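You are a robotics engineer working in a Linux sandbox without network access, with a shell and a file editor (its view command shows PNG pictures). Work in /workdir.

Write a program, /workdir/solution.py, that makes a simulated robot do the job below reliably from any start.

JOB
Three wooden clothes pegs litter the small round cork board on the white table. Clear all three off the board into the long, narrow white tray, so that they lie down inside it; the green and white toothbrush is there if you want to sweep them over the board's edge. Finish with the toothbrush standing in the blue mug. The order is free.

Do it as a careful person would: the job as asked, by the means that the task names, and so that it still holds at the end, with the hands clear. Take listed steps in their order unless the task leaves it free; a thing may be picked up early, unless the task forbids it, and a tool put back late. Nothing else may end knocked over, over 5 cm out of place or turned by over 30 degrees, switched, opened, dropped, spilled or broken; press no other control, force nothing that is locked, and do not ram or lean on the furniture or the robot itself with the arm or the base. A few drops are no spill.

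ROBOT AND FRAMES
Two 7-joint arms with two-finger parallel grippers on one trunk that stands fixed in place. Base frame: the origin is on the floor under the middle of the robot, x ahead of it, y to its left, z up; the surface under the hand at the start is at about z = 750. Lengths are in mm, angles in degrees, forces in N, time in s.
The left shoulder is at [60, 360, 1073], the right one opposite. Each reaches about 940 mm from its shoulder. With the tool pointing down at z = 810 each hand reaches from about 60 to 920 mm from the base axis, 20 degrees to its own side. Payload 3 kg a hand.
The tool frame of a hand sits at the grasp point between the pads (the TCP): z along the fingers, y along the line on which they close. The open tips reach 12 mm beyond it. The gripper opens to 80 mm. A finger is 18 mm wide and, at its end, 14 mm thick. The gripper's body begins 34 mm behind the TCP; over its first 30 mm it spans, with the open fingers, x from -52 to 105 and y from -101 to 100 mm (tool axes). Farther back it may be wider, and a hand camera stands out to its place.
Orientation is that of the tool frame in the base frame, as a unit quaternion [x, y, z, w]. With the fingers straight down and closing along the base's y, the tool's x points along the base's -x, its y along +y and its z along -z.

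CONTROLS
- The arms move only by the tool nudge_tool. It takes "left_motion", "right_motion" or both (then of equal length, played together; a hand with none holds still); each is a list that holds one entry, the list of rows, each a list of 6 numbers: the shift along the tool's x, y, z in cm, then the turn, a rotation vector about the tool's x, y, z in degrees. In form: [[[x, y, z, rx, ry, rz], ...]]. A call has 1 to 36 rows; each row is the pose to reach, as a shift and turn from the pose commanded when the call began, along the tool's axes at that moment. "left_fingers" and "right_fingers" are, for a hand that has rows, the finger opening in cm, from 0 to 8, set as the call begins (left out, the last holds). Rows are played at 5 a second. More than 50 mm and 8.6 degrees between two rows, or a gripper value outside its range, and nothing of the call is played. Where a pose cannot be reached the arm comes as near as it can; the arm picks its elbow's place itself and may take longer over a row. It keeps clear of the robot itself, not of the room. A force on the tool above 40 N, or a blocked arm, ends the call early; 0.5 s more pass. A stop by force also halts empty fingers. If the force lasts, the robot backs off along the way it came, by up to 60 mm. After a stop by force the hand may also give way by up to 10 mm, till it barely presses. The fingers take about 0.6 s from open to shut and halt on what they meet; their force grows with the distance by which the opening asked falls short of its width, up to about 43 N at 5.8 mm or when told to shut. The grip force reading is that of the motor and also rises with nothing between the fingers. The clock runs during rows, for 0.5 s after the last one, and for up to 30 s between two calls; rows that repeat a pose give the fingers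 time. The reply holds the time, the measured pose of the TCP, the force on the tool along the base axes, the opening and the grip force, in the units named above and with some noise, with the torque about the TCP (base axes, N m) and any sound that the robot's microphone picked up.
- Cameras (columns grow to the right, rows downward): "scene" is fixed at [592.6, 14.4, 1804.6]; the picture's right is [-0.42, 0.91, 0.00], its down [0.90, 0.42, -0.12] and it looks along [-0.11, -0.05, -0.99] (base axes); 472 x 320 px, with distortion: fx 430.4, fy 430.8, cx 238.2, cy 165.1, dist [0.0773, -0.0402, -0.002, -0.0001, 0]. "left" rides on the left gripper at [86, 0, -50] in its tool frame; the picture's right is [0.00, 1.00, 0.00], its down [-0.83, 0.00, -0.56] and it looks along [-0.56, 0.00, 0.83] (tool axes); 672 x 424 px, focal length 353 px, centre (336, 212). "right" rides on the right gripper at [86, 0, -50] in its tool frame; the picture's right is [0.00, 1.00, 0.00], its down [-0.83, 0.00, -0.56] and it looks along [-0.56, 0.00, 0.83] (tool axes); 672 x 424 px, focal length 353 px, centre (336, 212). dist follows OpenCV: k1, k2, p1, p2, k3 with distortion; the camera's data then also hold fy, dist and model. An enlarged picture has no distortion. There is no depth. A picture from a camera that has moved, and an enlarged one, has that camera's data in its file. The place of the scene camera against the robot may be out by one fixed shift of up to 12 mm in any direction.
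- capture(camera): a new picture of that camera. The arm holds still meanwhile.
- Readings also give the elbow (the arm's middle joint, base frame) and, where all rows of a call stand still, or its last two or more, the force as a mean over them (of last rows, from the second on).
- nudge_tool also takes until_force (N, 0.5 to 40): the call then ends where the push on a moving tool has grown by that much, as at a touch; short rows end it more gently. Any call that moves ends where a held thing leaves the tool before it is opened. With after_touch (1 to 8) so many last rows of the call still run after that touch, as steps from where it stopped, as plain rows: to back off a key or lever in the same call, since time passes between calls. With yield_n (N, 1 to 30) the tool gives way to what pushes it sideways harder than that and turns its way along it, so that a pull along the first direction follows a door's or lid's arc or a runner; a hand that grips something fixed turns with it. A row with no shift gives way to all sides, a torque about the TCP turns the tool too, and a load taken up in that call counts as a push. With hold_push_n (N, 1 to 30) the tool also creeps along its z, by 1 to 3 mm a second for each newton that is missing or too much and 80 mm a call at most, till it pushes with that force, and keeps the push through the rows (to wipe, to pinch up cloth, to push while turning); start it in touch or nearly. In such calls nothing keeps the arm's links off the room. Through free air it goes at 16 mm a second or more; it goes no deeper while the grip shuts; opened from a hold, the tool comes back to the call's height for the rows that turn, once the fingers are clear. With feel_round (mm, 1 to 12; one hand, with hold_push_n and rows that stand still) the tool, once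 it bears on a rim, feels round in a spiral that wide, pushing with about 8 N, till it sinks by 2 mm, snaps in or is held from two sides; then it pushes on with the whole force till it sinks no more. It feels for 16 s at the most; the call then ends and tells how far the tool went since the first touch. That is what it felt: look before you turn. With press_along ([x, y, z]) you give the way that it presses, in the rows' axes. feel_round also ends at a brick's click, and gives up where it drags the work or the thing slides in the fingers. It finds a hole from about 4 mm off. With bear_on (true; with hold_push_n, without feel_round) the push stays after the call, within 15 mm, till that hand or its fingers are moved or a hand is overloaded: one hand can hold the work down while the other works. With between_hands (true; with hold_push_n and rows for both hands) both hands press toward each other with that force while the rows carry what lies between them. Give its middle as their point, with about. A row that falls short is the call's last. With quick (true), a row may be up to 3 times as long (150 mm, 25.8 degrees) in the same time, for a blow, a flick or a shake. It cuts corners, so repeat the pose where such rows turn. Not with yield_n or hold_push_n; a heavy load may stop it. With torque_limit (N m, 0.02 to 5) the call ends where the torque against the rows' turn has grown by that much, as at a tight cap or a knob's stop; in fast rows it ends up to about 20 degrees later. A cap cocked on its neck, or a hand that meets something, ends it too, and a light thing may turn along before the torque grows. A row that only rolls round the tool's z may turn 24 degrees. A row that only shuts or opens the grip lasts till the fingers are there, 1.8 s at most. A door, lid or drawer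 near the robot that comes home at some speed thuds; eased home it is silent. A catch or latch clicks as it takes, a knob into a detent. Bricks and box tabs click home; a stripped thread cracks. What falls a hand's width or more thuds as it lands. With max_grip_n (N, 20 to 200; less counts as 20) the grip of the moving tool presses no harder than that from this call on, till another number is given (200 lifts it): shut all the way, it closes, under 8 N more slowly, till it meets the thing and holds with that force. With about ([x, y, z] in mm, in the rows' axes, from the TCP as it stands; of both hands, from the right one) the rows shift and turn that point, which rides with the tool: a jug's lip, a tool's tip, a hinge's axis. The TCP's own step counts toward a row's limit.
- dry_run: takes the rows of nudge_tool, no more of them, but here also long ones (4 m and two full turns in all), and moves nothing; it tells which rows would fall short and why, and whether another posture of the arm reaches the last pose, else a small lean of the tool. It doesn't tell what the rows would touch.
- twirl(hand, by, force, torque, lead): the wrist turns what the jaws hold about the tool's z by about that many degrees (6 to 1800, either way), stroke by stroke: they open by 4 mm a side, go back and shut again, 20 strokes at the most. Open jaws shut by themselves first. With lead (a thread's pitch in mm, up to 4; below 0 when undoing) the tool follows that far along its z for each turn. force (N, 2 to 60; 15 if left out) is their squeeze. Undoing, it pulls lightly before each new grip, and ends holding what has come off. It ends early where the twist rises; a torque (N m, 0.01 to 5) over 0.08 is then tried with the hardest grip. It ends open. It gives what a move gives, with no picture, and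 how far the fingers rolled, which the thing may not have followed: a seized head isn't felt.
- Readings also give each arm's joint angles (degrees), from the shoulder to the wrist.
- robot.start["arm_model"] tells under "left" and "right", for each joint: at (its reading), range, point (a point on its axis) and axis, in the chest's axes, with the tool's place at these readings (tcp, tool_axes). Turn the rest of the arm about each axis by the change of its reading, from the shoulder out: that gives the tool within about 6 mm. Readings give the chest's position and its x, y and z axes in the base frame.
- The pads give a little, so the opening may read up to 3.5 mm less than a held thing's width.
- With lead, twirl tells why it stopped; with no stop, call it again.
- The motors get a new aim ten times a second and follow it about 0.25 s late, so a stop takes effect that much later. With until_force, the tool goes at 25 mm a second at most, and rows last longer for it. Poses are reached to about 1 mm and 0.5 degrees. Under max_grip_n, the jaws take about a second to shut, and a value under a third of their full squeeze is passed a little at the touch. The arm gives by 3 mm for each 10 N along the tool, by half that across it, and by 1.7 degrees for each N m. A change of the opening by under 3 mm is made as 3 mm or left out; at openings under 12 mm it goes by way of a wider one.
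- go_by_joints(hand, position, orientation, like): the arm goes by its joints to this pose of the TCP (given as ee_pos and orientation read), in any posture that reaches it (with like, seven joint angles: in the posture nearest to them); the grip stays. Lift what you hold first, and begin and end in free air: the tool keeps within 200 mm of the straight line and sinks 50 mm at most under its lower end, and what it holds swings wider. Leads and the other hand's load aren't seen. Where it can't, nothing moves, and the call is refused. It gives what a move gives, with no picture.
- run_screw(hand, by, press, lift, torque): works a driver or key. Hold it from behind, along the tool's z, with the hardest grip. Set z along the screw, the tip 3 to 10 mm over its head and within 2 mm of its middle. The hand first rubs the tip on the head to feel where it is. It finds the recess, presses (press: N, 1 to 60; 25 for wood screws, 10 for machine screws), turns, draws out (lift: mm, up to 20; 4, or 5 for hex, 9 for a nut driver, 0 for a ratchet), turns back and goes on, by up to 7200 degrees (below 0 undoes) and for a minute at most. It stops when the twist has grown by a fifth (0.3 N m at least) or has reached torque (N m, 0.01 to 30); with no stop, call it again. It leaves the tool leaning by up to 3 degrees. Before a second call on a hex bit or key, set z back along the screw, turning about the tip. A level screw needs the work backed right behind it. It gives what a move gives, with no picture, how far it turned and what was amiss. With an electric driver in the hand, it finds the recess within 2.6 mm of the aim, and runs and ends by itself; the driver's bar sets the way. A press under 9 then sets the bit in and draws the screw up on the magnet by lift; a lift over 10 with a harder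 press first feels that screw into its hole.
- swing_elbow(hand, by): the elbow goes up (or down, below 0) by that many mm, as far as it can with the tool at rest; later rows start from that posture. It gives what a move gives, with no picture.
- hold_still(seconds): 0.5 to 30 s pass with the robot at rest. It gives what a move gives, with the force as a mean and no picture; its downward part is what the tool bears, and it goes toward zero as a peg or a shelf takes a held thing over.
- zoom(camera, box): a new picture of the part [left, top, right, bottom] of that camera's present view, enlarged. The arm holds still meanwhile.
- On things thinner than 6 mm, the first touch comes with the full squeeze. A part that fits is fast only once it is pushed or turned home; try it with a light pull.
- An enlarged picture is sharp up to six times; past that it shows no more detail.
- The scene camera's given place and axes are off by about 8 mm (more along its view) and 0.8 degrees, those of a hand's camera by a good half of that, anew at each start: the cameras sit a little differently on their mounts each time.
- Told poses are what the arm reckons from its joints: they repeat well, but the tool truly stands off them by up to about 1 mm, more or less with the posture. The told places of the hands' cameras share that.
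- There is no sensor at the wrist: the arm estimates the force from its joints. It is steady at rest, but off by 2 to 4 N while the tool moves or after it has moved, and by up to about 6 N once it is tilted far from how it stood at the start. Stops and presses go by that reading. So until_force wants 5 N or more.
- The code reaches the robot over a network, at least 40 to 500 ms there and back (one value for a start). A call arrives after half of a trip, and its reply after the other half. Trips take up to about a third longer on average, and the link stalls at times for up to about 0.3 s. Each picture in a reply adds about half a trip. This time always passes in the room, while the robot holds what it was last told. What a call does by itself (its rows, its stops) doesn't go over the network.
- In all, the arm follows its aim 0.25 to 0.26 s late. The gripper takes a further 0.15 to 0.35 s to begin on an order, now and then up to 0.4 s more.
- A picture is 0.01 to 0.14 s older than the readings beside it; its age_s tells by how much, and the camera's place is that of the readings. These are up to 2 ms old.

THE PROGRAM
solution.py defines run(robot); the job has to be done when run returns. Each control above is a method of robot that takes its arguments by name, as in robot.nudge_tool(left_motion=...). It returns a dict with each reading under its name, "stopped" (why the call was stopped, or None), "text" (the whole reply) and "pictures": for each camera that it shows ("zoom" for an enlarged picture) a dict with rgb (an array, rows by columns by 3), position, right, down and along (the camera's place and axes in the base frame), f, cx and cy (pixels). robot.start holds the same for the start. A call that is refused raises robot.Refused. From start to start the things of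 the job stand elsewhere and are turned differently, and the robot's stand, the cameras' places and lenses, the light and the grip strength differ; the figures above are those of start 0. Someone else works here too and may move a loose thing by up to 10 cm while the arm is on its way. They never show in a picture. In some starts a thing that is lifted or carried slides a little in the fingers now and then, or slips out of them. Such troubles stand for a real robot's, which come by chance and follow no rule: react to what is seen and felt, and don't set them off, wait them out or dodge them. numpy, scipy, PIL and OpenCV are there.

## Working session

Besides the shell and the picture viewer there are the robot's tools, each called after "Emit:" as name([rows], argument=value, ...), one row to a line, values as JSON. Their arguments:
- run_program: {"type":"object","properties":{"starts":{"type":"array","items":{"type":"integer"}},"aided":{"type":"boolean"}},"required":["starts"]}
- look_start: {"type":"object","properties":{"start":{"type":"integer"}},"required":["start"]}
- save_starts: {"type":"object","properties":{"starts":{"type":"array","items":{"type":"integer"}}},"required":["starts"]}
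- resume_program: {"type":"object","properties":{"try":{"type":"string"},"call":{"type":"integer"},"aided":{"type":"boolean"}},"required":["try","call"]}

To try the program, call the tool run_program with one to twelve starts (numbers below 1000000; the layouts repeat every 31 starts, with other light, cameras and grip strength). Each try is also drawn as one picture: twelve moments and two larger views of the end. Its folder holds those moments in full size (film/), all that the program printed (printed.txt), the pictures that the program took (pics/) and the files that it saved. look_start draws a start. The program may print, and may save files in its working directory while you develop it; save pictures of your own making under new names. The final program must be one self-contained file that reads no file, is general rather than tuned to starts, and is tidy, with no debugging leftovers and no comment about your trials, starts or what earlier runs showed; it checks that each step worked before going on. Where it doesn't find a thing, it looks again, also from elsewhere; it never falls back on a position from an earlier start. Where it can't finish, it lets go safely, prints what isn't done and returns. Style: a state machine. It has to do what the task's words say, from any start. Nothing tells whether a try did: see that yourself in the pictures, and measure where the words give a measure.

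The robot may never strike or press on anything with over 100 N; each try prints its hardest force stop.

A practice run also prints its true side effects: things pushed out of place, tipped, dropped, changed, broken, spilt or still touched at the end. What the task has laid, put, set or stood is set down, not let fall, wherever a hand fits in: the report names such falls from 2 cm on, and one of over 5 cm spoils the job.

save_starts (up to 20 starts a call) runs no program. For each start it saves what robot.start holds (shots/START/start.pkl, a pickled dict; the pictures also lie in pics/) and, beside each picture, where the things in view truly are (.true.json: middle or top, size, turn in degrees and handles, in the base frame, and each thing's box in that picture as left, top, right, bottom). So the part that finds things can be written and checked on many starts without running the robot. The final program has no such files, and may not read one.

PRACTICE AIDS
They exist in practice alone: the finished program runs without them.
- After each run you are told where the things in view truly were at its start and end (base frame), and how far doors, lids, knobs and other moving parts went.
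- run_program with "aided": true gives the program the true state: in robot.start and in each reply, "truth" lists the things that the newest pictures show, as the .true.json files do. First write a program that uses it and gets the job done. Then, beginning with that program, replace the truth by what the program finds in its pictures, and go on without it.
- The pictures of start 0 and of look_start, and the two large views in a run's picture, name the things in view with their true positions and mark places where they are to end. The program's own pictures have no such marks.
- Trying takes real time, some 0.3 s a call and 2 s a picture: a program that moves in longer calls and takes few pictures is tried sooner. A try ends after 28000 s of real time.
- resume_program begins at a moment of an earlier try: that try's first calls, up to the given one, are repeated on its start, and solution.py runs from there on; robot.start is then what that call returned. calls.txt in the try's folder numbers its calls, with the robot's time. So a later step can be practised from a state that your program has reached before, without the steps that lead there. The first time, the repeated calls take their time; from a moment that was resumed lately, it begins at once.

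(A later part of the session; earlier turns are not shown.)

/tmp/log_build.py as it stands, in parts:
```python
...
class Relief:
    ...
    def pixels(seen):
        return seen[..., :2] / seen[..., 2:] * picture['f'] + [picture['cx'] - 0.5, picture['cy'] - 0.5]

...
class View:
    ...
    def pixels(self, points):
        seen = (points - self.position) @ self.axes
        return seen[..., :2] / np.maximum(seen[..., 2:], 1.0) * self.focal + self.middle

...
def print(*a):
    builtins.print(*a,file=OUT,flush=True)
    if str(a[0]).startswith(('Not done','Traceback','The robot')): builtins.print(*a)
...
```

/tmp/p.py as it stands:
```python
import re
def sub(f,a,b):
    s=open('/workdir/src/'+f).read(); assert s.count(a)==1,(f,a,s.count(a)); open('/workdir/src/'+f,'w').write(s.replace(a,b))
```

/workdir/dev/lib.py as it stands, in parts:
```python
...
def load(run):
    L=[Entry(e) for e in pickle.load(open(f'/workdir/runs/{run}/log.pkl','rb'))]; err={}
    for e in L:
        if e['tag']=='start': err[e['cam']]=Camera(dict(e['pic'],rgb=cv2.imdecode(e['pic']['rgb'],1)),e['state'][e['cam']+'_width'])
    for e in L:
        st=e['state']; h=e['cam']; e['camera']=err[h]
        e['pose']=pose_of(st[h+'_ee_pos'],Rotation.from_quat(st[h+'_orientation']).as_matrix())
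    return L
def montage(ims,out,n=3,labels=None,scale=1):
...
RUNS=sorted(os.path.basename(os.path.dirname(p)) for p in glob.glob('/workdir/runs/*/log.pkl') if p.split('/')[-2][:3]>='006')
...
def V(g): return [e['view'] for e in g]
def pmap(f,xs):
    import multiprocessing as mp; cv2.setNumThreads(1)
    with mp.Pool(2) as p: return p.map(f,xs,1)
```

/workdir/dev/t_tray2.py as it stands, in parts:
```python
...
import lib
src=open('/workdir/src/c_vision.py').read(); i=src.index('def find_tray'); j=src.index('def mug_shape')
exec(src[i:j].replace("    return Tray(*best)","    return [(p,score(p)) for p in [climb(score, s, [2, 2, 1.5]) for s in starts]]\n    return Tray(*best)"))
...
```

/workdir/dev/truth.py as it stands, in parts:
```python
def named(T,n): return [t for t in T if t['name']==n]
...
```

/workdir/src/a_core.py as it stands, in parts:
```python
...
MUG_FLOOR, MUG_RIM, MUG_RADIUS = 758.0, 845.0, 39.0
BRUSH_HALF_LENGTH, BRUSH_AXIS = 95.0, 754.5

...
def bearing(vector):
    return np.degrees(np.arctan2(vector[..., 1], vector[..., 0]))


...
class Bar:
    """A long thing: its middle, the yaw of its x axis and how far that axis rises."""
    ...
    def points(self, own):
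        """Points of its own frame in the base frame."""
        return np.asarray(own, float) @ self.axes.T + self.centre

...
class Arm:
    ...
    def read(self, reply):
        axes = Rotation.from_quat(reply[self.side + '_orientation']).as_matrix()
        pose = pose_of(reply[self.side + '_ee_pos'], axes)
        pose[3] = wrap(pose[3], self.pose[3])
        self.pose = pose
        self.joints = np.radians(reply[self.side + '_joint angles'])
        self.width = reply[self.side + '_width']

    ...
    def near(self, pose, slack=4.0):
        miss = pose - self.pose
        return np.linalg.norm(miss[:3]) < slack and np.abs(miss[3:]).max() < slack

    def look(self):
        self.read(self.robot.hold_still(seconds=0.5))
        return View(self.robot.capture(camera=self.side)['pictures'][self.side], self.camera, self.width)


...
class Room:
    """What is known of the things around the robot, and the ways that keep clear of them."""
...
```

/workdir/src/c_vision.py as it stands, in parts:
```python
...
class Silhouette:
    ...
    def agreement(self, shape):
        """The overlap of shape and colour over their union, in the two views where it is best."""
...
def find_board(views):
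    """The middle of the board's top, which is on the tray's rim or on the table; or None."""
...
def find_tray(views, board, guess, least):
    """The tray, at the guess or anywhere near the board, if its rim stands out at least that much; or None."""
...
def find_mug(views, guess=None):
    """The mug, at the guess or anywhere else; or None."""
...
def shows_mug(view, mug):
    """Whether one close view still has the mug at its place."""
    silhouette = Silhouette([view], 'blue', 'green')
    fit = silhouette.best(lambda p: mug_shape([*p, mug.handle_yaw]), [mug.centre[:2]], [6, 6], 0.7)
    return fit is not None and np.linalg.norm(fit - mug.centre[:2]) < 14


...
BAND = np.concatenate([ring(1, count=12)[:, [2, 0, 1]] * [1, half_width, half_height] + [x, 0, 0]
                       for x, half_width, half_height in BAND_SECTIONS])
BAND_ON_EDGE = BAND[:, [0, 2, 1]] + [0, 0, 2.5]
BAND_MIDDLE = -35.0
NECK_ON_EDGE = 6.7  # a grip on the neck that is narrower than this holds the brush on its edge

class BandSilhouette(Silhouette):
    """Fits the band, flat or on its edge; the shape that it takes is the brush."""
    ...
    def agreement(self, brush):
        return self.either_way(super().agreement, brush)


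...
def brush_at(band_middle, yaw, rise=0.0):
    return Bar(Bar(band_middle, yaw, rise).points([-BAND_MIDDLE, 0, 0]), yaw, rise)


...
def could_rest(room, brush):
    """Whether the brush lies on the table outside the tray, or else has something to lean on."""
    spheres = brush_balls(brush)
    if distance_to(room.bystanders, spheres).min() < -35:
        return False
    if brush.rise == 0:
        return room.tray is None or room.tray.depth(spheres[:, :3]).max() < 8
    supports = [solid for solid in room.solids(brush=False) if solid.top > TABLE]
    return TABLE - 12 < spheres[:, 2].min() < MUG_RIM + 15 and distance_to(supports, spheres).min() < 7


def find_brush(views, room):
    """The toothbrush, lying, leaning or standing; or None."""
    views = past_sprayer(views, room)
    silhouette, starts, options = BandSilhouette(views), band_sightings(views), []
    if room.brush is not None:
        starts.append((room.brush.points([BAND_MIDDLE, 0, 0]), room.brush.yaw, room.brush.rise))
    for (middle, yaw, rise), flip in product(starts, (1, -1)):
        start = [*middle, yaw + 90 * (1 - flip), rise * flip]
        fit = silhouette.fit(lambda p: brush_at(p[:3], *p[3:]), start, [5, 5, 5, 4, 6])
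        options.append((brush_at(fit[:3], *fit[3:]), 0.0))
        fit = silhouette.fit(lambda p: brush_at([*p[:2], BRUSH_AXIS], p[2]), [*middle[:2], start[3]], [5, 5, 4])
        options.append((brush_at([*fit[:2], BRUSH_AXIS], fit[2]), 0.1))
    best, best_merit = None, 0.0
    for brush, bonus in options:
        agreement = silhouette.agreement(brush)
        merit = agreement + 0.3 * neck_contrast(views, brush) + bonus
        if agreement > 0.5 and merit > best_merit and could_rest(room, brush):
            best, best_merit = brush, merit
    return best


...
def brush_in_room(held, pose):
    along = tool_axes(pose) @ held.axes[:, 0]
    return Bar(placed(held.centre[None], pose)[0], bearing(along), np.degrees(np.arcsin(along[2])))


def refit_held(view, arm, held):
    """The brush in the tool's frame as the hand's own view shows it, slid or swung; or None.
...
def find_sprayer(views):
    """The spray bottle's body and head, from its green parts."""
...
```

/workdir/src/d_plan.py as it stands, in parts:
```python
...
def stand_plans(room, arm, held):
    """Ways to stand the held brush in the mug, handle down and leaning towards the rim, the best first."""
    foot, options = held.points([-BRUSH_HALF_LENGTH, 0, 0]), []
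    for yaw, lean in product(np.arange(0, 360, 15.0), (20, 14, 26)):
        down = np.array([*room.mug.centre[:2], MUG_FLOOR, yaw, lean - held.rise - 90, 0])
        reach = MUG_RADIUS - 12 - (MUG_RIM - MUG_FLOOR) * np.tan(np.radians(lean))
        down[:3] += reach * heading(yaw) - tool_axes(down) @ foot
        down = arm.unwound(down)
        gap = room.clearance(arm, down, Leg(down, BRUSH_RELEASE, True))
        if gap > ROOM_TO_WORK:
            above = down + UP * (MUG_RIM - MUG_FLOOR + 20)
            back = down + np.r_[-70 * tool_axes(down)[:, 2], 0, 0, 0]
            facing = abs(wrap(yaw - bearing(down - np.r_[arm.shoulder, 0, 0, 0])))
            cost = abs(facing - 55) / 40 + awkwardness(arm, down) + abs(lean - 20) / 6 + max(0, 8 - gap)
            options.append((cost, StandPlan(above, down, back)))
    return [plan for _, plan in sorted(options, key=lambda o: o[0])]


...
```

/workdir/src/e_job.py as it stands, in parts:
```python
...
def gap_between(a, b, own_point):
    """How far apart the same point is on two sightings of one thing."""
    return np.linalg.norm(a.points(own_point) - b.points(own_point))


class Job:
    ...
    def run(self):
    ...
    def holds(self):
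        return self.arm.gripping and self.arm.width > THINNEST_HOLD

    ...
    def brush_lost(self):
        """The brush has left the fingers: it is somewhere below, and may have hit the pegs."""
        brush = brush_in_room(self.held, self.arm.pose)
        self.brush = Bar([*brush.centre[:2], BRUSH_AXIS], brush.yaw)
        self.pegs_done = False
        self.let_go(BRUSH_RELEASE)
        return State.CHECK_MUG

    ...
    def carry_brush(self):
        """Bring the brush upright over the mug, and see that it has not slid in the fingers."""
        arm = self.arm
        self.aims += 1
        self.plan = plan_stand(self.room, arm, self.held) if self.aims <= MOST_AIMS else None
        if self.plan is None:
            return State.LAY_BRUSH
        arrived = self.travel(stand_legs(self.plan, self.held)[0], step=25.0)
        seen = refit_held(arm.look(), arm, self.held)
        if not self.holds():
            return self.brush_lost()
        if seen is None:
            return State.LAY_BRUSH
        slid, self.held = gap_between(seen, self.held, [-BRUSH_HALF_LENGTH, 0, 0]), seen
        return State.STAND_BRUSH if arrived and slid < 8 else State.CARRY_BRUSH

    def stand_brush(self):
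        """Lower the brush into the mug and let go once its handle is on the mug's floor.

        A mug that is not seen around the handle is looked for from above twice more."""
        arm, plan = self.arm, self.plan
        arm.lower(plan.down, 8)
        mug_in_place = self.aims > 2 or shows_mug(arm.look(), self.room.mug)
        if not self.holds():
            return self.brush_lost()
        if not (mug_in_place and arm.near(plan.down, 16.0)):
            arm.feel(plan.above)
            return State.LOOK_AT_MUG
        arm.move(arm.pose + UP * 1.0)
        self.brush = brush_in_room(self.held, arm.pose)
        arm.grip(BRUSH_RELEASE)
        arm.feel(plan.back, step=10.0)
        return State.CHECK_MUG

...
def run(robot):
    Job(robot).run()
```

```bash
cd /workdir/dev; cat > /tmp/e2.py <<'E'
exec(open('/tmp/p.py').read())
sub('e_job.py','''        mug_in_place = self.aims > 2 or shows_mug(arm.look(), self.room.mug)
        if not self.holds():
            return self.brush_lost()
        if not (mug_in_place and arm.near(plan.down, 16.0)):
''','''        view = arm.look()
        if not self.holds():
            return self.brush_lost()
        seen = brush_in_room(refit_held(view, arm, self.held) or self.held, arm.pose)
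        caught_on_rim = seen.points(FOOT)[2] > MUG_RIM - 25
        if caught_on_rim or not arm.near(plan.down, 16.0) or not (self.aims > 2 or shows_mug(view, self.room.mug)):
''')
sub('e_job.py','gap_between(seen, self.held, [-BRUSH_HALF_LENGTH, 0, 0])','gap_between(seen, self.held, FOOT)')
sub('d_plan.py','held.points([-BRUSH_HALF_LENGTH, 0, 0]), []','held.points(FOOT), []')
sub('c_vision.py','BAND_MIDDLE = -35.0\n','BAND_MIDDLE, FOOT = -35.0, [-BRUSH_HALF_LENGTH, 0, 0]\n')
E
python /tmp/e2.py; grep -v "PEG" ../runs/020_start21/trace.txt | cut -c1-230 | tail -42; grep -v "PEG" ../runs/020_start26/trace.txt | cut -c1-230 | tail -32
```

```text
137   275s PICK_BRUSH -> CHOOSE_TASK right [511, -8, 868, -3, 0, 0] w38.2 cpu 0.1 
143   287s LOOK_AT_BRUSH -> CHOOSE_TASK right [386, 44, 944, 46, 25, 0] w79.6 cpu 0.6 brush [425, -79, 754, 1, 0] done False <true [[-1, 3, 2], [-1, -1, 2]]>
149   296s LOOK_AT_BRUSH -> CHOOSE_GRASP right [453, -108, 944, 38, 25, 0] w79.6 cpu 0.5 brush [424, -79, 754, 1, 0] done False <true [[0, 3, 2], [0, -1, 2]]>
  ** GRASP 45 50 40 opening 67
155   303s CHOOSE_GRASP -> PICK_BRUSH right [453, -108, 944, 38, 25, 0] w79.6 cpu 0.3 plan_shift ([470, -77, 766, 51, 40, 0], [46, 1, 11], 67, [0, 0])
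     width 4.9
155   303s PICK_BRUSH -> LAY_BRUSH right [469, -78, 791, 51, 40, 0] w4.2 cpu 0.1 
164   320s LAY_BRUSH -> CHOOSE_TASK right [456, 0, 817, 0, 40, 0] w40.3 cpu 0.2 brush [409, 0, 761, 0, 0] done False
170   332s LOOK_AT_BRUSH -> CHOOSE_GRASP right [368, 45, 950, 47, 25, 0] w80.1 cpu 0.6 brush [407, 4, 754, -2, 0] done False <true [[0, 3, 2], [0, -1, 2]]>
176   340s CHOOSE_GRASP -> PICK_BRUSH right [368, 45, 950, 47, 25, 0] w80.1 cpu 0.4 plan_brush ([431, 3, 766, -2, 28, 0], [24, 0, 11], 38, [0, 0])
     width 6.2
176   340s PICK_BRUSH -> LOOK_AT_MUG right [430, 2, 791, -2, 28, 0] w6.2 cpu 0.1 
185   357s LOOK_AT_MUG -> CARRY_BRUSH right [598, -78, 1000, 75, 0, 0] w6.2 cpu 0.7 mug [693, -63, 103] held [12, 0, 29, -51]
188   363s CARRY_BRUSH -> STAND_BRUSH right [702, -35, 986, 75, -19, 0] w6.0 cpu 0.5 mug [693, -63, 103] held [12, 0, 30, -51]
191   367s STAND_BRUSH -> LOOK_AT_MUG right [702, -34, 986, 75, -19, 0] w5.5 cpu 0.1 
196   385s LOOK_AT_MUG -> CARRY_BRUSH right [601, -79, 1001, 75, 0, 0] w5.2 cpu 0.6 mug [693, -63, 103] held [22, 0, 10, -1]
199   388s CARRY_BRUSH -> STAND_BRUSH right [700, -36, 975, 75, -63, 0] w5.5 cpu 0.5 mug [693, -63, 103] held [22, 0, 10, -1]
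202   394s STAND_BRUSH -> LOOK_AT_MUG right [700, -37, 974, 75, -63, 1] w5.2 cpu 0.1 
206   405s LOOK_AT_MUG -> CARRY_BRUSH right [601, -80, 1000, 75, 0, 0] w5.2 cpu 0.6 mug [692, -65, 104] held [16, 0, -6, 45]
209   410s CARRY_BRUSH -> LAY_BRUSH right [601, -80, 1000, 75, 0, 0] w5.2 cpu 0.2 mug [692, -65, 104] held [16, 0, -6, 45]
209   410s LAY_BRUSH -> CHOOSE_TASK right [601, -80, 856, 75, 0, 0] w40.3 cpu 0.2 brush [597, -95, 817, 74, -45] done False
215   439s LOOK_AT_BRUSH -> CHOOSE_TASK right [568, -172, 1021, 25, 5, 0] w80.1 cpu 0.7 brush [590, -100, 754, 74, 0] done False <true [[-1, 4, 2], [-1, 0, 2]]>
221   447s LOOK_AT_BRUSH -> CHOOSE_GRASP right [634, -37, 944, 25, 25, 0] w80.1 cpu 0.6 brush [590, -100, 754, 74, 0] done False <true [[-1, 4, 3], [0, 0, 3]]>
227   454s CHOOSE_GRASP -> PICK_BRUSH right [478, -340, 1179, 0, 0, 0] w80.1 cpu 2.6 plan_shift ([587, -110, 763, 74, 0, 0], [-10, 0, 9], 38, [0, 0])
     width 8.6
228   459s PICK_BRUSH -> LAY_BRUSH right [586, -110, 788, 73, 0, 0] w8.6 cpu 0.1 
237   477s LAY_BRUSH -> CHOOSE_TASK right [400, 0, 809, 0, 0, 0] w39.5 cpu 0.2 brush [410, 1, 755, 0, 0] done False
243   491s LOOK_AT_BRUSH -> CHOOSE_GRASP right [484, 22, 944, 47, 25, 0] w79.6 cpu 0.6 brush [409, 1, 754, 1, 0] done False <true [[-1, 2, 2], [-1, -2, 2]]>
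249   500s CHOOSE_GRASP -> PICK_BRUSH right [484, 22, 944, 47, 25, 0] w79.6 cpu 0.4 plan_brush ([433, 1, 766, 1, 28, 0], [24, 0, 11], 38, [0, 0])
     width 6.2
249   500s PICK_BRUSH -> LOOK_AT_MUG right [433, 0, 791, 1, 28, 0] w6.2 cpu 0.1 
258   517s LOOK_AT_MUG -> CARRY_BRUSH right [600, -81, 1001, 75, 0, 0] w6.2 cpu 0.7 mug [692, -65, 104] held [30, 0, 47, -48]
261   522s CARRY_BRUSH -> STAND_BRUSH right [702, -29, 1010, 75, -22, 0] w6.0 cpu 0.5 mug [692, -65, 104] held [30, 0, 48, -48]
264   527s STAND_BRUSH -> LOOK_AT_MUG right [701, -29, 1009, 75, -22, 0] w6.0 cpu 0.1 
269   544s LOOK_AT_MUG -> CARRY_BRUSH right [600, -82, 1001, 75, 0, 0] w6.0 cpu 0.6 mug [692, -64, 104] held [30, -1, 48, -48]
272   548s CARRY_BRUSH -> STAND_BRUSH right [701, -28, 1010, 75, -22, 0] w6.0 cpu 0.5 mug [692, -64, 104] held [30, -1, 48, -48]
275   553s STAND_BRUSH -> LOOK_AT_MUG right [701, -27, 1009, 75, -22, 0] w6.0 cpu 0.1 
280   570s LOOK_AT_MUG -> CARRY_BRUSH right [600, -82, 1001, 75, 0, 0] w6.0 cpu 0.6 mug [692, -65, 104] held [30, -1, 48, -48]
283   574s CARRY_BRUSH -> STAND_BRUSH right [701, -27, 1010, 75, -22, 0] w6.0 cpu 0.4 mug [692, -65, 104] held [30, 0, 48, -48]
286   578s STAND_BRUSH -> CHECK_MUG right [694, -53, 968, 75, -22, 0] w26.0 cpu 0.0 
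291   595s CHECK_MUG -> CHOOSE_TASK right [668, -132, 1040, 25, 5, 0] w79.8 cpu 0.7 brush [692, -43, 834, 87, 66] done True <true [[2, 0, -3], [4, 0, 6]]>
297   603s FINISH -> None right [480, -341, 1180, 0, 0, 0] w79.8 cpu 0.0 
     width 8.2
  !! call 333 PICK_BRUSH stopped in row 4 (right hand): the held thing left the tool; the commanded pose is now the measured one [653.1, -115.5, 876.4] [0.5, -0.2, -0.5] 0.0
324   544s PICK_BRUSH -> CHOOSE_TASK right [653, -115, 922, 91, -12, 0] w38.0 cpu 0.1 
336   568s LOOK_AT_BRUSH -> CHOOSE_GRASP right [638, -33, 1049, 25, 5, 0] w79.6 cpu 0.8 brush [649, -95, 863, -107, 12] done False <true [[-3, 7, -18], [-1, 2, -6]]>
342   574s CHOOSE_GRASP -> PICK_BRUSH left [481, 340, 1180, 0, 0, 0] w80.0 cpu 0.5 plan_brush ([642, -118, 874, -107, 18, 0], [25, 0, 5], 38, [0, 0])
     width 0.0
343   578s PICK_BRUSH -> CHOOSE_TASK left [649, -120, 917, -102, 18, 0] w38.0 cpu 0.1 
354   596s LOOK_AT_BRUSH -> CHOOSE_GRASP right [639, -32, 1054, 25, 5, 0] w79.6 cpu 0.8 brush [651, -95, 859, -106, 9] done False <true [[0, 5, -14], [0, 1, -3]]>
361   606s CHOOSE_GRASP -> PICK_BRUSH left [481, 339, 1180, 0, 0, 0] w80.0 cpu 0.4 plan_brush ([644, -118, 868, -106, 18, 0], [25, 0, 5], 38, [0, 0])
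     width 0.0
362   610s PICK_BRUSH -> CHOOSE_TASK left [649, -119, 911, -103, 18, 0] w38.0 cpu 0.1 
373   628s LOOK_AT_BRUSH -> CHOOSE_GRASP right [641, -33, 1053, 25, 5, 0] w79.6 cpu 0.6 brush [650, -99, 861, -113, 11] done False <true [[-1, 6, -16], [1, 2, -4]]>
380   639s CHOOSE_GRASP -> PICK_BRUSH right [641, -33, 1053, 25, 5, 0] w79.6 cpu 1.8 plan_shift ([642, -118, 867, 67, 0, 0], [21, 0, 3], 38, [0, 0])
     width 0.0
380   639s PICK_BRUSH -> CHOOSE_TASK right [646, -119, 910, 70, 0, 0] w38.0 cpu 0.1 
391   658s LOOK_AT_BRUSH -> CHOOSE_GRASP right [642, -37, 1052, 25, 5, 0] w80.0 cpu 0.6 brush [650, -98, 861, -115, 11] done False <true [[-1, 4, -16], [0, 3, -4]]>
397   664s CHOOSE_GRASP -> PICK_BRUSH left [478, 339, 1181, 0, 0, 0] w79.6 cpu 1.9 plan_shift ([642, -116, 868, -115, 0, 0], [21, 0, 3], 38, [0, 0])
     width 0.0
398   667s PICK_BRUSH -> CHOOSE_TASK left [647, -118, 911, -112, 0, 0] w38.0 cpu 0.1 
409   687s LOOK_AT_BRUSH -> CHOOSE_GRASP right [642, -36, 1052, 25, 5, 0] w80.0 cpu 0.7 brush [651, -98, 861, -113, 11] done False <true [[-1, 5, -17], [0, 3, -4]]>
416   697s CHOOSE_GRASP -> PICK_BRUSH left [481, 340, 1180, 0, 0, 0] w80.0 cpu 1.8 plan_shift ([643, -116, 868, -113, 0, 0], [21, 0, 3], 38, [0, 0])
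     width 0.0
417   702s PICK_BRUSH -> CHOOSE_TASK left [650, -118, 911, -110, 0, 0] w38.0 cpu 0.1 
428   722s LOOK_AT_BRUSH -> CHOOSE_GRASP right [643, -35, 1053, 25, 5, 0] w80.0 cpu 0.6 brush [654, -99, 854, -108, 7] done False <true [[2, 3, -10], [2, 2, 0]]>
435   731s CHOOSE_GRASP -> PICK_BRUSH right [481, -341, 1181, 0, 0, 0] w80.0 cpu 0.6 plan_brush ([647, -121, 863, -108, 28, 0], [25, 0, 6], 38, [0, 0])
     width 8.6
436   737s PICK_BRUSH -> LOOK_AT_MUG right [649, -122, 886, -105, 28, 0] w8.6 cpu 0.1 
445   753s LOOK_AT_MUG -> CARRY_BRUSH right [571, -90, 1000, 75, 0, 0] w8.6 cpu 0.7 mug [664, -72, 348] held [17, 0, 18, -33]
449   761s CARRY_BRUSH -> STAND_BRUSH right [672, -42, 980, 76, -37, 0] w8.6 cpu 0.5 mug [664, -72, 348] held [17, 0, 18, -33]
452   765s STAND_BRUSH -> CHECK_MUG right [660, -83, 925, 75, -38, 0] w26.4 cpu 0.1 
459   781s CHECK_MUG -> CHOOSE_TASK right [649, -23, 1039, 26, 5, 0] w79.6 cpu 0.6 brush [665, -54, 838, 87, 69] done True <true [[-2, -6, -10], [0, -1, 4]]>
465   788s FINISH -> None right [480, -340, 1180, 0, 0, 0] w79.6 cpu 0.0 
```

```bash
cd /workdir/dev; ls -t | head -50 | tr '\n' ' '; grep -l "find_brush" *.py; cat mv.py
```

```text
held6.py held5.py held4.py held3.py held2.py held1.py heldset.py edge.py grasptest.py mv4.py mv3.py mv2.py mv.pkl mv.py truth.py jug.py c66.py dragtest.py hard5.py hard7.py hard6.py hard4.py hard3.py hard2.py hard.pkl hard.py m36.py t_bm.py t_over.py r93.py r110.py fake.py t_band.py t_tray2.py t_elb.py t_rest2.py t_rest.py r35.py r31.py tr.sh dr.py logger.py build.sh inject.py d2.py drops.py r20.py sp.py m32.py m61.py r110.py
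stub.py
t_band.py
t_br.py
t_sur.py
"""mover cases with true gaps"""
from hard import *
def solve(room,arms,b):
    out=''
    for k in range(3):
        near=sorted(arms,key=lambda a:np.linalg.norm(a.shoulder[:2]-b.centre[:2]))
        if any(plan_brush(room,a,b) for a in near): return out+'B'
        if any(plan_shift(room,a,b) for a in near): return out+'S'
        r=next((r for r in (plan_swing(room,a,b) for a in near) if r),None)
        if r is None: break
        p=r[0]; w=-(p.drawn-p.grasp)[:3]@tool_axes(p.grasp)[:,2]/np.linalg.norm((p.drawn-p.grasp)[:3])
        out+='W' if w>0.45 else 'w'; b=brush_in_room(r[1],p.drawn); b=Bar(b.centre,b.yaw)
    return out+'-'
def cases(n,N=40):
    arms,room,b0=prep(n); rng=np.random.default_rng(n+500); out=[]; S=room.true+[s for s in room.solids()[2:] if s not in room.bystanders[:-3]]
    while len(out)<N:
        b=Bar(b0.centre+heading(rng.uniform(0,360))*rng.uniform(50,100),b0.yaw+rng.uniform(-15,15)); P=b.points(grid(np.linspace(-88,88,23),[0],[0]))
        g=distance_to(S,np.c_[P,np.full(23,7)]).min()
        if g>4 and b.centre[0]>room.table_front+10 and P[:,0].min()>room.table_front-60: out.append((n,g,b.centre,b.yaw,0))
    return out
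def col(n):
    arms,room,_=prep(n); return [(*c,solve(room,arms,Bar(*c[2:])) if c[1]<75 else 'far') for c in cases(n)]
def again(c):
    arms,room,_=prep(c[0]); return (*c[:5],solve(room,arms,Bar(*c[2:5])))
if __name__=='__main__':
    if sys.argv[1]=='all': R=[c for o in pmap(col,range(31)) for c in o]; pickle.dump(R,open('mv.pkl','wb'))
    else: R=pmap(again,[c for c in pickle.load(open('mv.pkl','rb')) if c[5] not in('far','B','S')])
    print(Counter(c[5] for c in R)); H=[c for c in R if '-' in c[5] or 'W' in c[5]][:40]
    if H: montage([draw(prep(h[0])[1],[Bar(*h[2:5])],h[2]) for h in H],'m.png',8,[f'{i} {h[0]} g{h[1]:.0f} {h[5]}' for i,h in enumerate(H)],0.5)
```

```bash
cd /workdir/dev; cat t_band.py; cat t_br.py; cat inject.py; cat c66.py
```

```text
from lib import *
import lib,re,warnings; warnings.simplefilter('ignore')
NEW=lib.BAND_ON_EDGE.copy()
def both(fn):
    o=[]
    for b in (lib.BAND,NEW): lib.BAND_ON_EDGE=b; o.append(fn())
    return o
def f(run):
    L=load(run); out=[]; n=0; tr=open(f'/workdir/runs/{run}/trace.txt').read().split('\n')
    r=Room([]); S=[e for e in L if e['tag'] in('start','SURVEY')][:8]; v=V(S); r.sprayers=find_sprayer(v) or []; r.bystanders=list(r.sprayers); r.board=find_board(v); r.tray=find_tray(v,r.board,None,0.2); r.mug=find_mug(v)
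    a,b=both(lambda:find_brush(v,r)); D=lambda a,b: (a is None)!=(b is None) or a is not None and gap_between(a,b,[-95,0,0])+gap_between(a,b,[95,0,0])>5
    I=lambda b: b and np.round([*b.centre,b.yaw,b.rise]).astype(int).tolist()
    if D(a,b): out.append(f'survey {I(a)} {I(b)}')
    br=None; cnt=0
    for i,e in enumerate(L):
        if e['tag']=='LOOK_AT_BRUSH' and L[i-1]['tag']=='LOOK_AT_BRUSH' and L[i+1:] and L[i+1]['tag']=='PICK_BRUSH' and cnt<9:
            cnt+=1; a,b=both(lambda:find_brush(V(L[i-1:i+1]),r)); n+=1
            if D(a,b): out.append(f"find {e['n']} {I(a)} {I(b)}")
            br=b
            if br:
                a,b=both(lambda:refit_brush(L[i+1]['view'],br)); n+=1
                if D(a,b): out.append(f"refit {e['n']} {I(br)} {I(a)} {I(b)}")
        if e['tag'] in('LOOK_AT_MUG','CARRY_BRUSH') and 3<e['state'][e['cam']+'_width']<15:
            a,b=both(lambda:refit_held(e['view'],e['pose'],Bar([16.2,0,21.3],180,-28))); n+=1
            if D(a,b): out.append(f"held {e['n']} {I(a)} {I(b)}")
        if i>3: L[i-3].pop('view',None)
    return f'{run} {n} '+''.join('\n    '+o for o in out)
print('\n'.join(pmap(f,[r for r in RUNS if r[:3]>='011'])))
from lib import *
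import warnings; warnings.simplefilter('ignore')
def tb(T):
    t=named(T,'old toothbrush')
    if not t: return None
    t=t[0]; c=np.array(t['centre'],float); h=np.array(t['handles'][0],float)
    if c[2]<762: return Bar([*c[:2],BRUSH_AXIS],t['yaw'] if abs(wrap(bearing(c-h)-t['yaw']))<10 else bearing(c-h))
    d=c-h; return Bar(c,bearing(d),np.degrees(np.arctan2(d[2],np.hypot(*d[:2]))))
def f(run):
    L=load(run); G=groups(L); v=V(G[0]); r=troom(G[0][-1],L); b=named(r.T,'spray bottle')[0]['centre']; DBG.clear()
    j=find_jug(v); out=f"{run} jug {j and np.round([j[0].x-b[0],j[0].y-b[1]])} {DBG[-1]:.4f} (left views only {find_jug(v[1:5:3]) and ''}{DBG[-1]:.4f})"; by=find_sprayer(v); E=[]
    for g in G:
        tag=g[0]['tag']; r=troom(g[-1],L); r.bystanders+=by; r.brush=None; T=tb(g[-1]['truth']) or tb(r.T)
        if tag in('start','PICK_BRUSH','LOOK_FOR_BRUSH') and len(g)>1:
            br=find_brush(V(g),r); e=br and np.round([*T.own(br.centre),wrap(br.yaw-T.yaw),br.rise-T.rise],1)
            if br and T.rise==0 and tag!='start' and np.abs(e).max()<3: E.append(e)
            elif not(br and tag=='start' and np.abs(e).max()<6): out+=f"\n    {tag} {g[0]['n']} {e} rise {T.rise:.0f} {br and stands_in(r.mug,br)}"
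        elif tag in('PICK_BRUSH','STAND_BRUSH') and g[0]['state'][g[0]['cam']+'_width']<9:
            e=g[0]; held=Bar([16.2,0,21.3],0,28) if abs(e['pose'][4]-18)>2 else Bar([20,0,17],0,18); held=Bar(held.centre,180,-held.rise)
            h=refit_held(e['view'],e['pose'],held); o=lambda p:(np.array(p)-e['pose'][:3])@tool_axes(e['pose']); t=named(e['truth'],'old toothbrush')
            out+=f"\n    held {h and np.round([*held.own(h.centre)[[0,2]],h.rise-held.rise],1)} handle err {h and t and np.round(h.own(o(t[0]['handles'][0]))+[38,0,0],1)}"
    return out+f"\n    lying {len(E)} worst {np.abs(E).max(0) if E else ''}"
print('\n'.join(pmap(f,sys.argv[1:] or RUNS)))

# development only: let go of things on purpose, to practise the recovery
BRUSH_DROPS, PEG_DROP = 3, 0.35
MOST_BRUSH_LOOKS, MOST_PEG_LOOKS = 30, 30
_look_at_mug, _place_peg = Job.look_at_mug, Job.place_peg
def _rng(job):
    if not hasattr(job,'rng'): job.rng=np.random.default_rng(int(job.robot.start['pictures']['left']['rgb'].sum())+SALT); job.drops=0; job.pdrops=0
    return job.rng
def look_at_mug(job):
    rng=_rng(job); arm=job.arm; r=job.room
    if job.drops>=BRUSH_DROPS: return _look_at_mug(job)
    for k in range(60):
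        if k%20==0: kind=rng.choice(KINDS)
        c={'board':r.board,'tray':r.tray.points([40,0,0]),'beside':r.tray.points([rng.uniform(-150,100),rng.choice([-65,70]),0]),'mug':r.mug.centre+heading(rng.uniform(120,240))*80,'open':arm.pose[:3]+[80,0,0]}[kind][:2]+rng.normal(0,20,2)
        p=arm.unwound(np.array([*c,rng.uniform(830,940),arm.pose[3]+rng.uniform(-90,90),rng.uniform(5,25),0])); p[:2]-=(placed(job.held.centre[None],p)[0]-p[:3])[:2]
        leg=Leg(p,arm.width,False,brush_balls(job.held))
        if r.clearance(arm,p,leg)>15 and r.feasible(arm,[leg]) and job.travel(leg,25.): break
    job.drops+=1; print('  ** DROP',kind,np.round(arm.pose)); arm.grip(20.); arm.grip(0.)
    return job.brush_lost()
def place_peg(job):
    rng=_rng(job); arm=job.arm; plan=job.plan
    if job.pdrops<3 and rng.random()<PEG_DROP:
        job.pdrops+=1; f=rng.uniform(0.1,1); arm.move(plan.lifted,plan.lifted*(1-f)+plan.over*f+np.r_[rng.normal(0,4,2),0,rng.normal(0,6),0,0],step=20.)
        print('  ** PEG DROP',round(f,2)); job.let_go(min(arm.width+8,80)); return State.CHOOSE_TASK
    return _place_peg(job)
Job.look_at_mug, Job.place_peg = look_at_mug, place_peg
KINDS=['board','tray','beside','mug']; SALT=0
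from hard import *
arms,room,_=prep(66%31); print([np.round(s[:8]).tolist() for s in room.bystanders], room.mug, room.table_front)
brush=Bar([573,-402,BRUSH_AXIS],48); arm=arms[1]
spots=open_spots(room,brush); print([(s.centre.round(),s.yaw) for s in spots])
stances = [(20, 0, 0), (-12, 0, 0), *product([40], (0, -25, 25), [0]), *product([0], (0, -25, 25, -50, 50), (0, -20, 20))]
ways = [(along, pitch, twist + flip, aside,0) for along, (pitch, twist, aside), flip in product((-10, 20, -40, 45, -65, -82, 72), stances, (0, 180))]
for plan,held in brush_grasps(room,arm,brush,ways):
    print(plan.grasp.round(),brush.own(plan.grasp[:3]).round(),plan.opening,room.clearance(arm,plan.grasp,Leg(None,plan.opening,True)),arm.reaches(plan.grasp),room.feasible(arm,pick_legs(plan)))
for along,pitch,tw in product((-82,),(0,20,40,50),range(0,360,30)):
    axes=turned(brush.yaw+tw,pitch)@DOWN; p=brush.points([along,0,0])-axes@pinch_point(pitch); p[2]=751-lowest_point(axes,30); g=arm.unwound(pose_of(p,axes))
    S=room.solids(arm); H=np.c_[placed(HAND_BALLS[:,:3],g),HAND_BALLS[:,3]]; d=[distance_to([s],H).min() for s in S]; i=np.argmin(d)
    if d[i]>-15: print(pitch,tw,g.round(),round(d[i]),np.round(S[i][:2]),arm.reaches(g))
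```

```bash
cd /workdir/dev; cat > /tmp/e3.py <<'E'
exec(open('/tmp/p.py').read())
sub('c_vision.py','''        fit = silhouette.fit(lambda p: brush_at([*p[:2], BRUSH_AXIS], p[2]), [*middle[:2], start[3]], [5, 5, 4])
        options.append((brush_at([*fit[:2], BRUSH_AXIS], fit[2]), 0.1))
''','''        z = BRUSH_ON_RIM if abs(middle[2] - BRUSH_ON_RIM) < 25 else BRUSH_AXIS
        fit = silhouette.fit(lambda p: brush_at([*p[:2], z], p[2]), [*middle[:2], start[3]], [5, 5, 4])
        options.append((brush_at([*fit[:2], z], fit[2]), 0.1))
''')
sub('c_vision.py','    if brush.rise == 0:\n','    if brush.centre[2] == BRUSH_AXIS:\n')
sub('a_core.py','BRUSH_HALF_LENGTH, BRUSH_AXIS = 95.0, 754.5','BRUSH_HALF_LENGTH, BRUSH_AXIS, BRUSH_ON_RIM = 95.0, 754.5, 849.5')
E
python /tmp/e3.py; cat > t_rim.py <<'E'
from lib import *
import lib,warnings; warnings.simplefilter('ignore')
I=lambda b: b and np.round([*b.centre,b.yaw,b.rise]).astype(int).tolist()
def both(fn):
    o=[]
    for z in (5000,849.5): lib.BRUSH_ON_RIM=z; o.append(fn())
    return o
def f(run):
    L=load(run); out=[]; n=0
    r=Room([]); S=[e for e in L if e['tag'] in('start','SURVEY')][:8]; v=V(S); r.sprayers=(find_sprayer(v) or [])[:1]; r.bystanders=list(r.sprayers); r.board=find_board(v); r.tray=find_tray(v,r.board,None,0.2); r.mug=find_mug(v)
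    D=lambda a,b: (a is None)!=(b is None) or a is not None and gap_between(a,b,[-95,0,0])+gap_between(a,b,[95,0,0])>5
    a,b=both(lambda:find_brush(v,r))
    if D(a,b): out.append(f'survey {I(a)} {I(b)}')
    for e in S: e.pop('view')
    for i,e in enumerate(L):
        if e['tag'] in('LOOK_AT_BRUSH','CHECK_MUG') and L[i-1]['tag']==e['tag'] and (not L[i+1:] or L[i+1]['tag']!=e['tag']):
            vs=V(L[i-1:i+1]); r.mug=find_mug(vs,r.mug) or r.mug
            a,b=both(lambda:find_brush(vs,r)); n+=1; t=named(e['truth'],'old toothbrush')
            if D(a,b): out.append(f"find {e['n']} {I(a)} {I(b)} true {t and (t[0]['centre'],t[0]['handles'])}")
            L[i-1].pop('view'); e.pop('view')
    return f'{run}:{n} '+''.join('\n    '+o+'\n' for o in out)
print(''.join(pmap(f,[r for r in RUNS if r[:3]>='012'])))
E
time python t_rim.py
```

```text
012_start31:12 012_start33:12 012_start35:10 012_start36:33 012_start38:10 012_start40:9 012_start44:10 012_start61:10 013_start101:11 
    find 366 [671, -137, 847, -26, -8] [671, -138, 850, -29, 0] true ([669.0, -139.0, 853.0], [[637.0, -120.0, 849.0]])

    find 372 [669, -138, 851, -34, 13] [671, -138, 850, -29, 0] true ([669.0, -139.0, 853.0], [[637.0, -120.0, 849.0]])
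013_start105:9 013_start110:31 013_start116:11 013_start93:10 013_start95:16 013_start97:10 013_start98:32 014_start45:4 014_start46:4 014_start47:3 014_start48:2 014_start49:3 014_start50:3 014_start51:3 014_start52:2 014_start53:3 014_start54:2 014_start55:3 014_start56:3 015_start21:7 015_start26:9 016_start21:7 017_start21:8 018_start21:8 018_start26:10 019_start57:2 019_start58:2 019_start59:3 019_start60:2 019_start62:3 019_start63:3 019_start64:3 019_start65:3 019_start66:2 019_start67:4 019_start68:2 019_start69:2 020_start21:12 020_start26:21 
    find 224 [667, -54, 851, 71, -9] [668, -53, 850, 74, 0] true ([672.0, -57.0, 850.0], [[657.0, -92.0, 852.0]])

    find 230 [667, -57, 852, 83, 23] [668, -54, 850, 74, 0] true ([672.0, -57.0, 850.0], [[657.0, -92.0, 852.0]])

    find 316 [655, -100, 846, -88, -4] [654, -99, 850, -90, 0] true ([654.0, -99.0, 845.0], [[654.0, -61.0, 850.0]])

    find 323 [651, -97, 856, -92, 9] [654, -98, 850, -89, 0] true ([654.0, -99.0, 845.0], [[654.0, -61.0, 850.0]])

    find 342 [649, -95, 863, -107, 12] [653, -96, 850, -103, 0] true ([655.0, -98.0, 845.0], [[662.0, -60.0, 850.0]])

    find 361 [651, -95, 859, -106, 9] [654, -96, 850, -103, 0] true ([655.0, -98.0, 845.0], [[662.0, -60.0, 850.0]])

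    find 380 [650, -99, 861, -113, 11] [653, -102, 850, -109, 0] true ([655.0, -104.0, 845.0], [[666.0, -67.0, 850.0]])

    find 397 [655, -101, 842, -109, -7] [653, -101, 850, -111, 0] true ([653.0, -102.0, 845.0], [[668.0, -67.0, 850.0]])

    find 416 [657, -100, 841, -107, -7] [654, -100, 850, -110, 0] true ([655.0, -102.0, 845.0], [[668.0, -66.0, 850.0]])

    find 435 [654, -99, 854, -108, 7] [655, -100, 850, -106, 0] true ([656.0, -102.0, 845.0], [[667.0, -65.0, 850.0]])

real	2m38.475s
user	4m58.417s
sys	0m4.587s
```

```bash
cd /workdir/dev; cat grasptest.py; for s in 21 26; do grep -A3 "GRASP -\?[0-9]" ../runs/020_start$s/trace.txt | grep -v LOOK_AT | cut -c1-200 | grep -v "^--"; done
```

```text
# development only: shift the brush with several twisted stances
MOST_BRUSH_LOOKS=40
_cg=Job.choose_grasp
Job.look_at_pegs=lambda job:(setattr(job,'pegs_done',True),State.CHOOSE_TASK)[1]
ST=[(-40,50,40),(-86,-50,40),(72,50,40),(-65,58,47),(86,-58,47),(-86,50,20),(86,0,0),(45,-50,40)]
def choose_grasp(job):
    room=job.room; room.brush=None; b=job.brush
    if not ST: return _cg(job)
    along,twist,pitch=ST.pop(0); spots=open_spots(room,b)
    for arm in job.nearest_first(b.centre):
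        job.use(arm)
        for plan,held in brush_grasps(room,arm,b,[(along,pitch,s*twist+f,0,0) for f in(0,180) for s in(1,-1)]):
            if room.feasible(arm,pick_legs(plan)) and plan_lay(room,arm,held,spots,pick_legs(plan)) is not None:
                job.planner,job.plan,job.held=plan_shift,plan,held; print('  ** GRASP',along,round(wrap(plan.grasp[3]-b.yaw)),pitch,'opening',round(plan.opening)); return State.PICK_BRUSH
    return State.CHOOSE_GRASP
Job.choose_grasp=choose_grasp
_g=Arm.grip
def g(self,o):
    _g(self,o)
    if o==0: print('     width',self.width)
Arm.grip=g
  ** GRASP -40 -50 40 opening 67
 26    44s CHOOSE_GRASP -> PICK_BRUSH right [407, -139, 944, 26, 25, 0] w80.1 cpu 0.3 plan_shift ([424, -210, 766, 61, 40, 0], [-39, -1, 11], 67, [0, 0])
     width 13.5
 26    44s PICK_BRUSH -> LAY_BRUSH right [424, -211, 792, 61, 40, 0] w12.5 cpu 0.1 
  ** GRASP -86 -130 40 opening 67
 47    80s CHOOSE_GRASP -> PICK_BRUSH left [479, 340, 1179, 0, 0, 0] w80.1 cpu 0.4 plan_shift ([321, 3, 766, -128, 40, 0], [-87, -1, 11], 67, [0, 0])
     width 0.0
 48    85s PICK_BRUSH -> CHOOSE_TASK left [322, 2, 812, -129, 40, 0] w67.1 cpu 0.1 
  ** GRASP 72 -130 40 opening 67
 66   125s CHOOSE_GRASP -> PICK_BRUSH left [480, 342, 1178, 0, 0, 0] w80.1 cpu 0.4 plan_shift ([484, 60, 766, -112, 40, 0], [71, -1, 11], 67, [0, 0])
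 67   129s PICK_BRUSH -> CHOOSE_TASK left [486, 61, 871, -112, 40, 0] w67.1 cpu 0.1 
  ** GRASP -65 -122 47 opening 79
 80   156s CHOOSE_GRASP -> PICK_BRUSH left [480, 340, 1179, 0, 0, 0] w80.1 cpu 0.4 plan_shift ([354, 17, 766, -104, 47, 0], [-66, -2, 11], 79, [0, 0])
     width 9.1
 81   161s PICK_BRUSH -> LAY_BRUSH left [354, 16, 791, -104, 47, 0] w9.1 cpu 0.1 
  ** GRASP 86 122 47 opening 79
104   210s CHOOSE_GRASP -> PICK_BRUSH right [449, 48, 944, 41, 25, 0] w80.1 cpu 0.3 plan_shift ([533, -41, 766, 121, 47, 0], [85, 2, 11], 79, [0, 0])
104   210s PICK_BRUSH -> CHOOSE_TASK right [533, -41, 871, 121, 47, 0] w80.1 cpu 0.1 
  ** GRASP -86 130 20 opening 67
116   232s CHOOSE_GRASP -> PICK_BRUSH right [459, 46, 944, 40, 25, 0] w80.1 cpu 0.3 plan_shift ([362, -41, 765, 129, 20, 0], [-86, -1, 11], 67, [0, 0])
     width 7.5
116   232s PICK_BRUSH -> LAY_BRUSH right [362, -40, 790, 129, 20, 0] w7.5 cpu 0.1 
  ** GRASP 86 0 0 opening 38
137   275s CHOOSE_GRASP -> PICK_BRUSH right [482, 22, 944, 47, 25, 0] w79.6 cpu 0.3 plan_shift ([511, -8, 763, -3, 0, 0], [86, 0, 8], 38, [0, 0])
137   275s PICK_BRUSH -> CHOOSE_TASK right [511, -8, 868, -3, 0, 0] w38.2 cpu 0.1 
  ** GRASP 45 50 40 opening 67
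155   303s CHOOSE_GRASP -> PICK_BRUSH right [453, -108, 944, 38, 25, 0] w79.6 cpu 0.3 plan_shift ([470, -77, 766, 51, 40, 0], [46, 1, 11], 67, [0, 0])
     width 4.9
155   303s PICK_BRUSH -> LAY_BRUSH right [469, -78, 791, 51, 40, 0] w4.2 cpu 0.1 
  ** GRASP -40 50 40 opening 67
 26    32s CHOOSE_GRASP -> PICK_BRUSH right [513, -69, 944, 27, 25, 0] w80.0 cpu 0.3 plan_shift ([458, -169, 766, 116, 40, 0], [-39, 1, 11], 67, [0, 0])
     width 15.0
  !! call 35 PICK_BRUSH stopped in row 5 (right hand): the held thing left the tool; the commanded pose is now the measured one [457.6, -169.3, 789.7] [0.8, 0.6, -0.6] 0.0
  ** GRASP -86 -50 40 opening 67
 44    59s CHOOSE_GRASP -> PICK_BRUSH right [512, -68, 944, 27, 25, 0] w80.0 cpu 0.3 plan_shift ([482, -213, 766, 60, 40, 0], [-85, -1, 11], 67, [0, 0])
     width 0.0
 44    59s PICK_BRUSH -> CHOOSE_TASK right [482, -214, 811, 59, 40, 0] w66.9 cpu 0.1 
  ** GRASP 72 -50 40 opening 67
 67    88s CHOOSE_GRASP -> PICK_BRUSH right [560, -133, 945, 29, 25, 0] w79.8 cpu 0.4 plan_shift ([521, -9, 766, 41, 40, 0], [73, -1, 11], 67, [0, 0])
     width 15.6
 67    88s PICK_BRUSH -> LAY_BRUSH right [520, -9, 791, 42, 40, 0] w15.6 cpu 0.1 
  ** GRASP -65 122 47 opening 79
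 88   123s CHOOSE_GRASP -> PICK_BRUSH right [422, 6, 945, 40, 25, 0] w79.4 cpu 0.3 plan_shift ([350, -72, 766, 121, 47, 0], [-66, 2, 11], 79, [0, 0])
     width 8.9
 88   123s PICK_BRUSH -> LAY_BRUSH right [350, -72, 790, 121, 47, 1] w8.9 cpu 0.1 
  ** GRASP 86 -122 47 opening 79
109   160s CHOOSE_GRASP -> PICK_BRUSH left [480, 340, 1180, 0, 0, 0] w80.0 cpu 0.4 plan_shift ([531, 1, 766, -121, 47, 0], [85, -2, 11], 79, [0, 0])
110   164s PICK_BRUSH -> CHOOSE_TASK left [531, 0, 872, -121, 47, 0] w80.0 cpu 0.1 
  ** GRASP -86 -130 20 opening 67
123   190s CHOOSE_GRASP -> PICK_BRUSH left [481, 339, 1181, 0, 0, 0] w80.0 cpu 0.4 plan_shift ([360, 1, 765, -129, 20, 0], [-86, 1, 11], 67, [0, 0])
     width 7.8
124   194s PICK_BRUSH -> LAY_BRUSH left [360, 0, 791, -129, 20, 0] w7.8 cpu 0.1 
  ** GRASP 86 0 0 opening 38
147   235s CHOOSE_GRASP -> PICK_BRUSH left [480, 341, 1180, 0, 0, 0] w79.6 cpu 0.3 plan_shift ([510, 15, 763, 5, 0, 0], [86, 0, 8], 38, [0, 0])
148   239s PICK_BRUSH -> CHOOSE_TASK left [512, 16, 867, 5, 0, 0] w37.4 cpu 0.1 
  ** GRASP 45 -130 40 opening 67
161   258s CHOOSE_GRASP -> PICK_BRUSH left [479, 339, 1180, 0, 0, 0] w79.8 cpu 0.4 plan_shift ([468, 10, 766, -125, 40, 0], [44, -1, 11], 67, [0, 0])
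     width 4.8
162   261s PICK_BRUSH -> LAY_BRUSH left [468, 10, 791, -124, 40, 0] w4.8 cpu 0.1 
```

```bash
cd /workdir/dev; cat > hov.py <<'E'
from lib import *
ims=[];lab=[]
for run,ns in(('020_start21',((67,73),(104,110),(137,143))),('020_start26',((110,115),(148,153),(67,72)))):
    L=load(run)
    for lo,hi in ns:
        for e in L:
            if lo<=e['n']<=hi and e['tag']=='PICK_BRUSH':
                v=e['view']; t=named(e['truth'],'old toothbrush')[0]; b=Bar([*t['centre'][:2],BRUSH_AXIS],bearing(np.array(t['centre'])-t['handles'][0])); im=v.rgb.astype(np.uint8).copy()
                cv2.polylines(im,[cv2.convexHull(np.rint(np.clip(v.pixels(b.points(BAND)),-3000,3000)).astype(np.int32))],True,(255,0,0),1)
                ims.append(im); lab.append(f"{run[-2:]} {e['n']} agr {BandSilhouette([v]).agreement(b):.2f}")
montage(ims,'m.png',3,lab,0.6)
E
python hov.py
```

```text
(no output)
```

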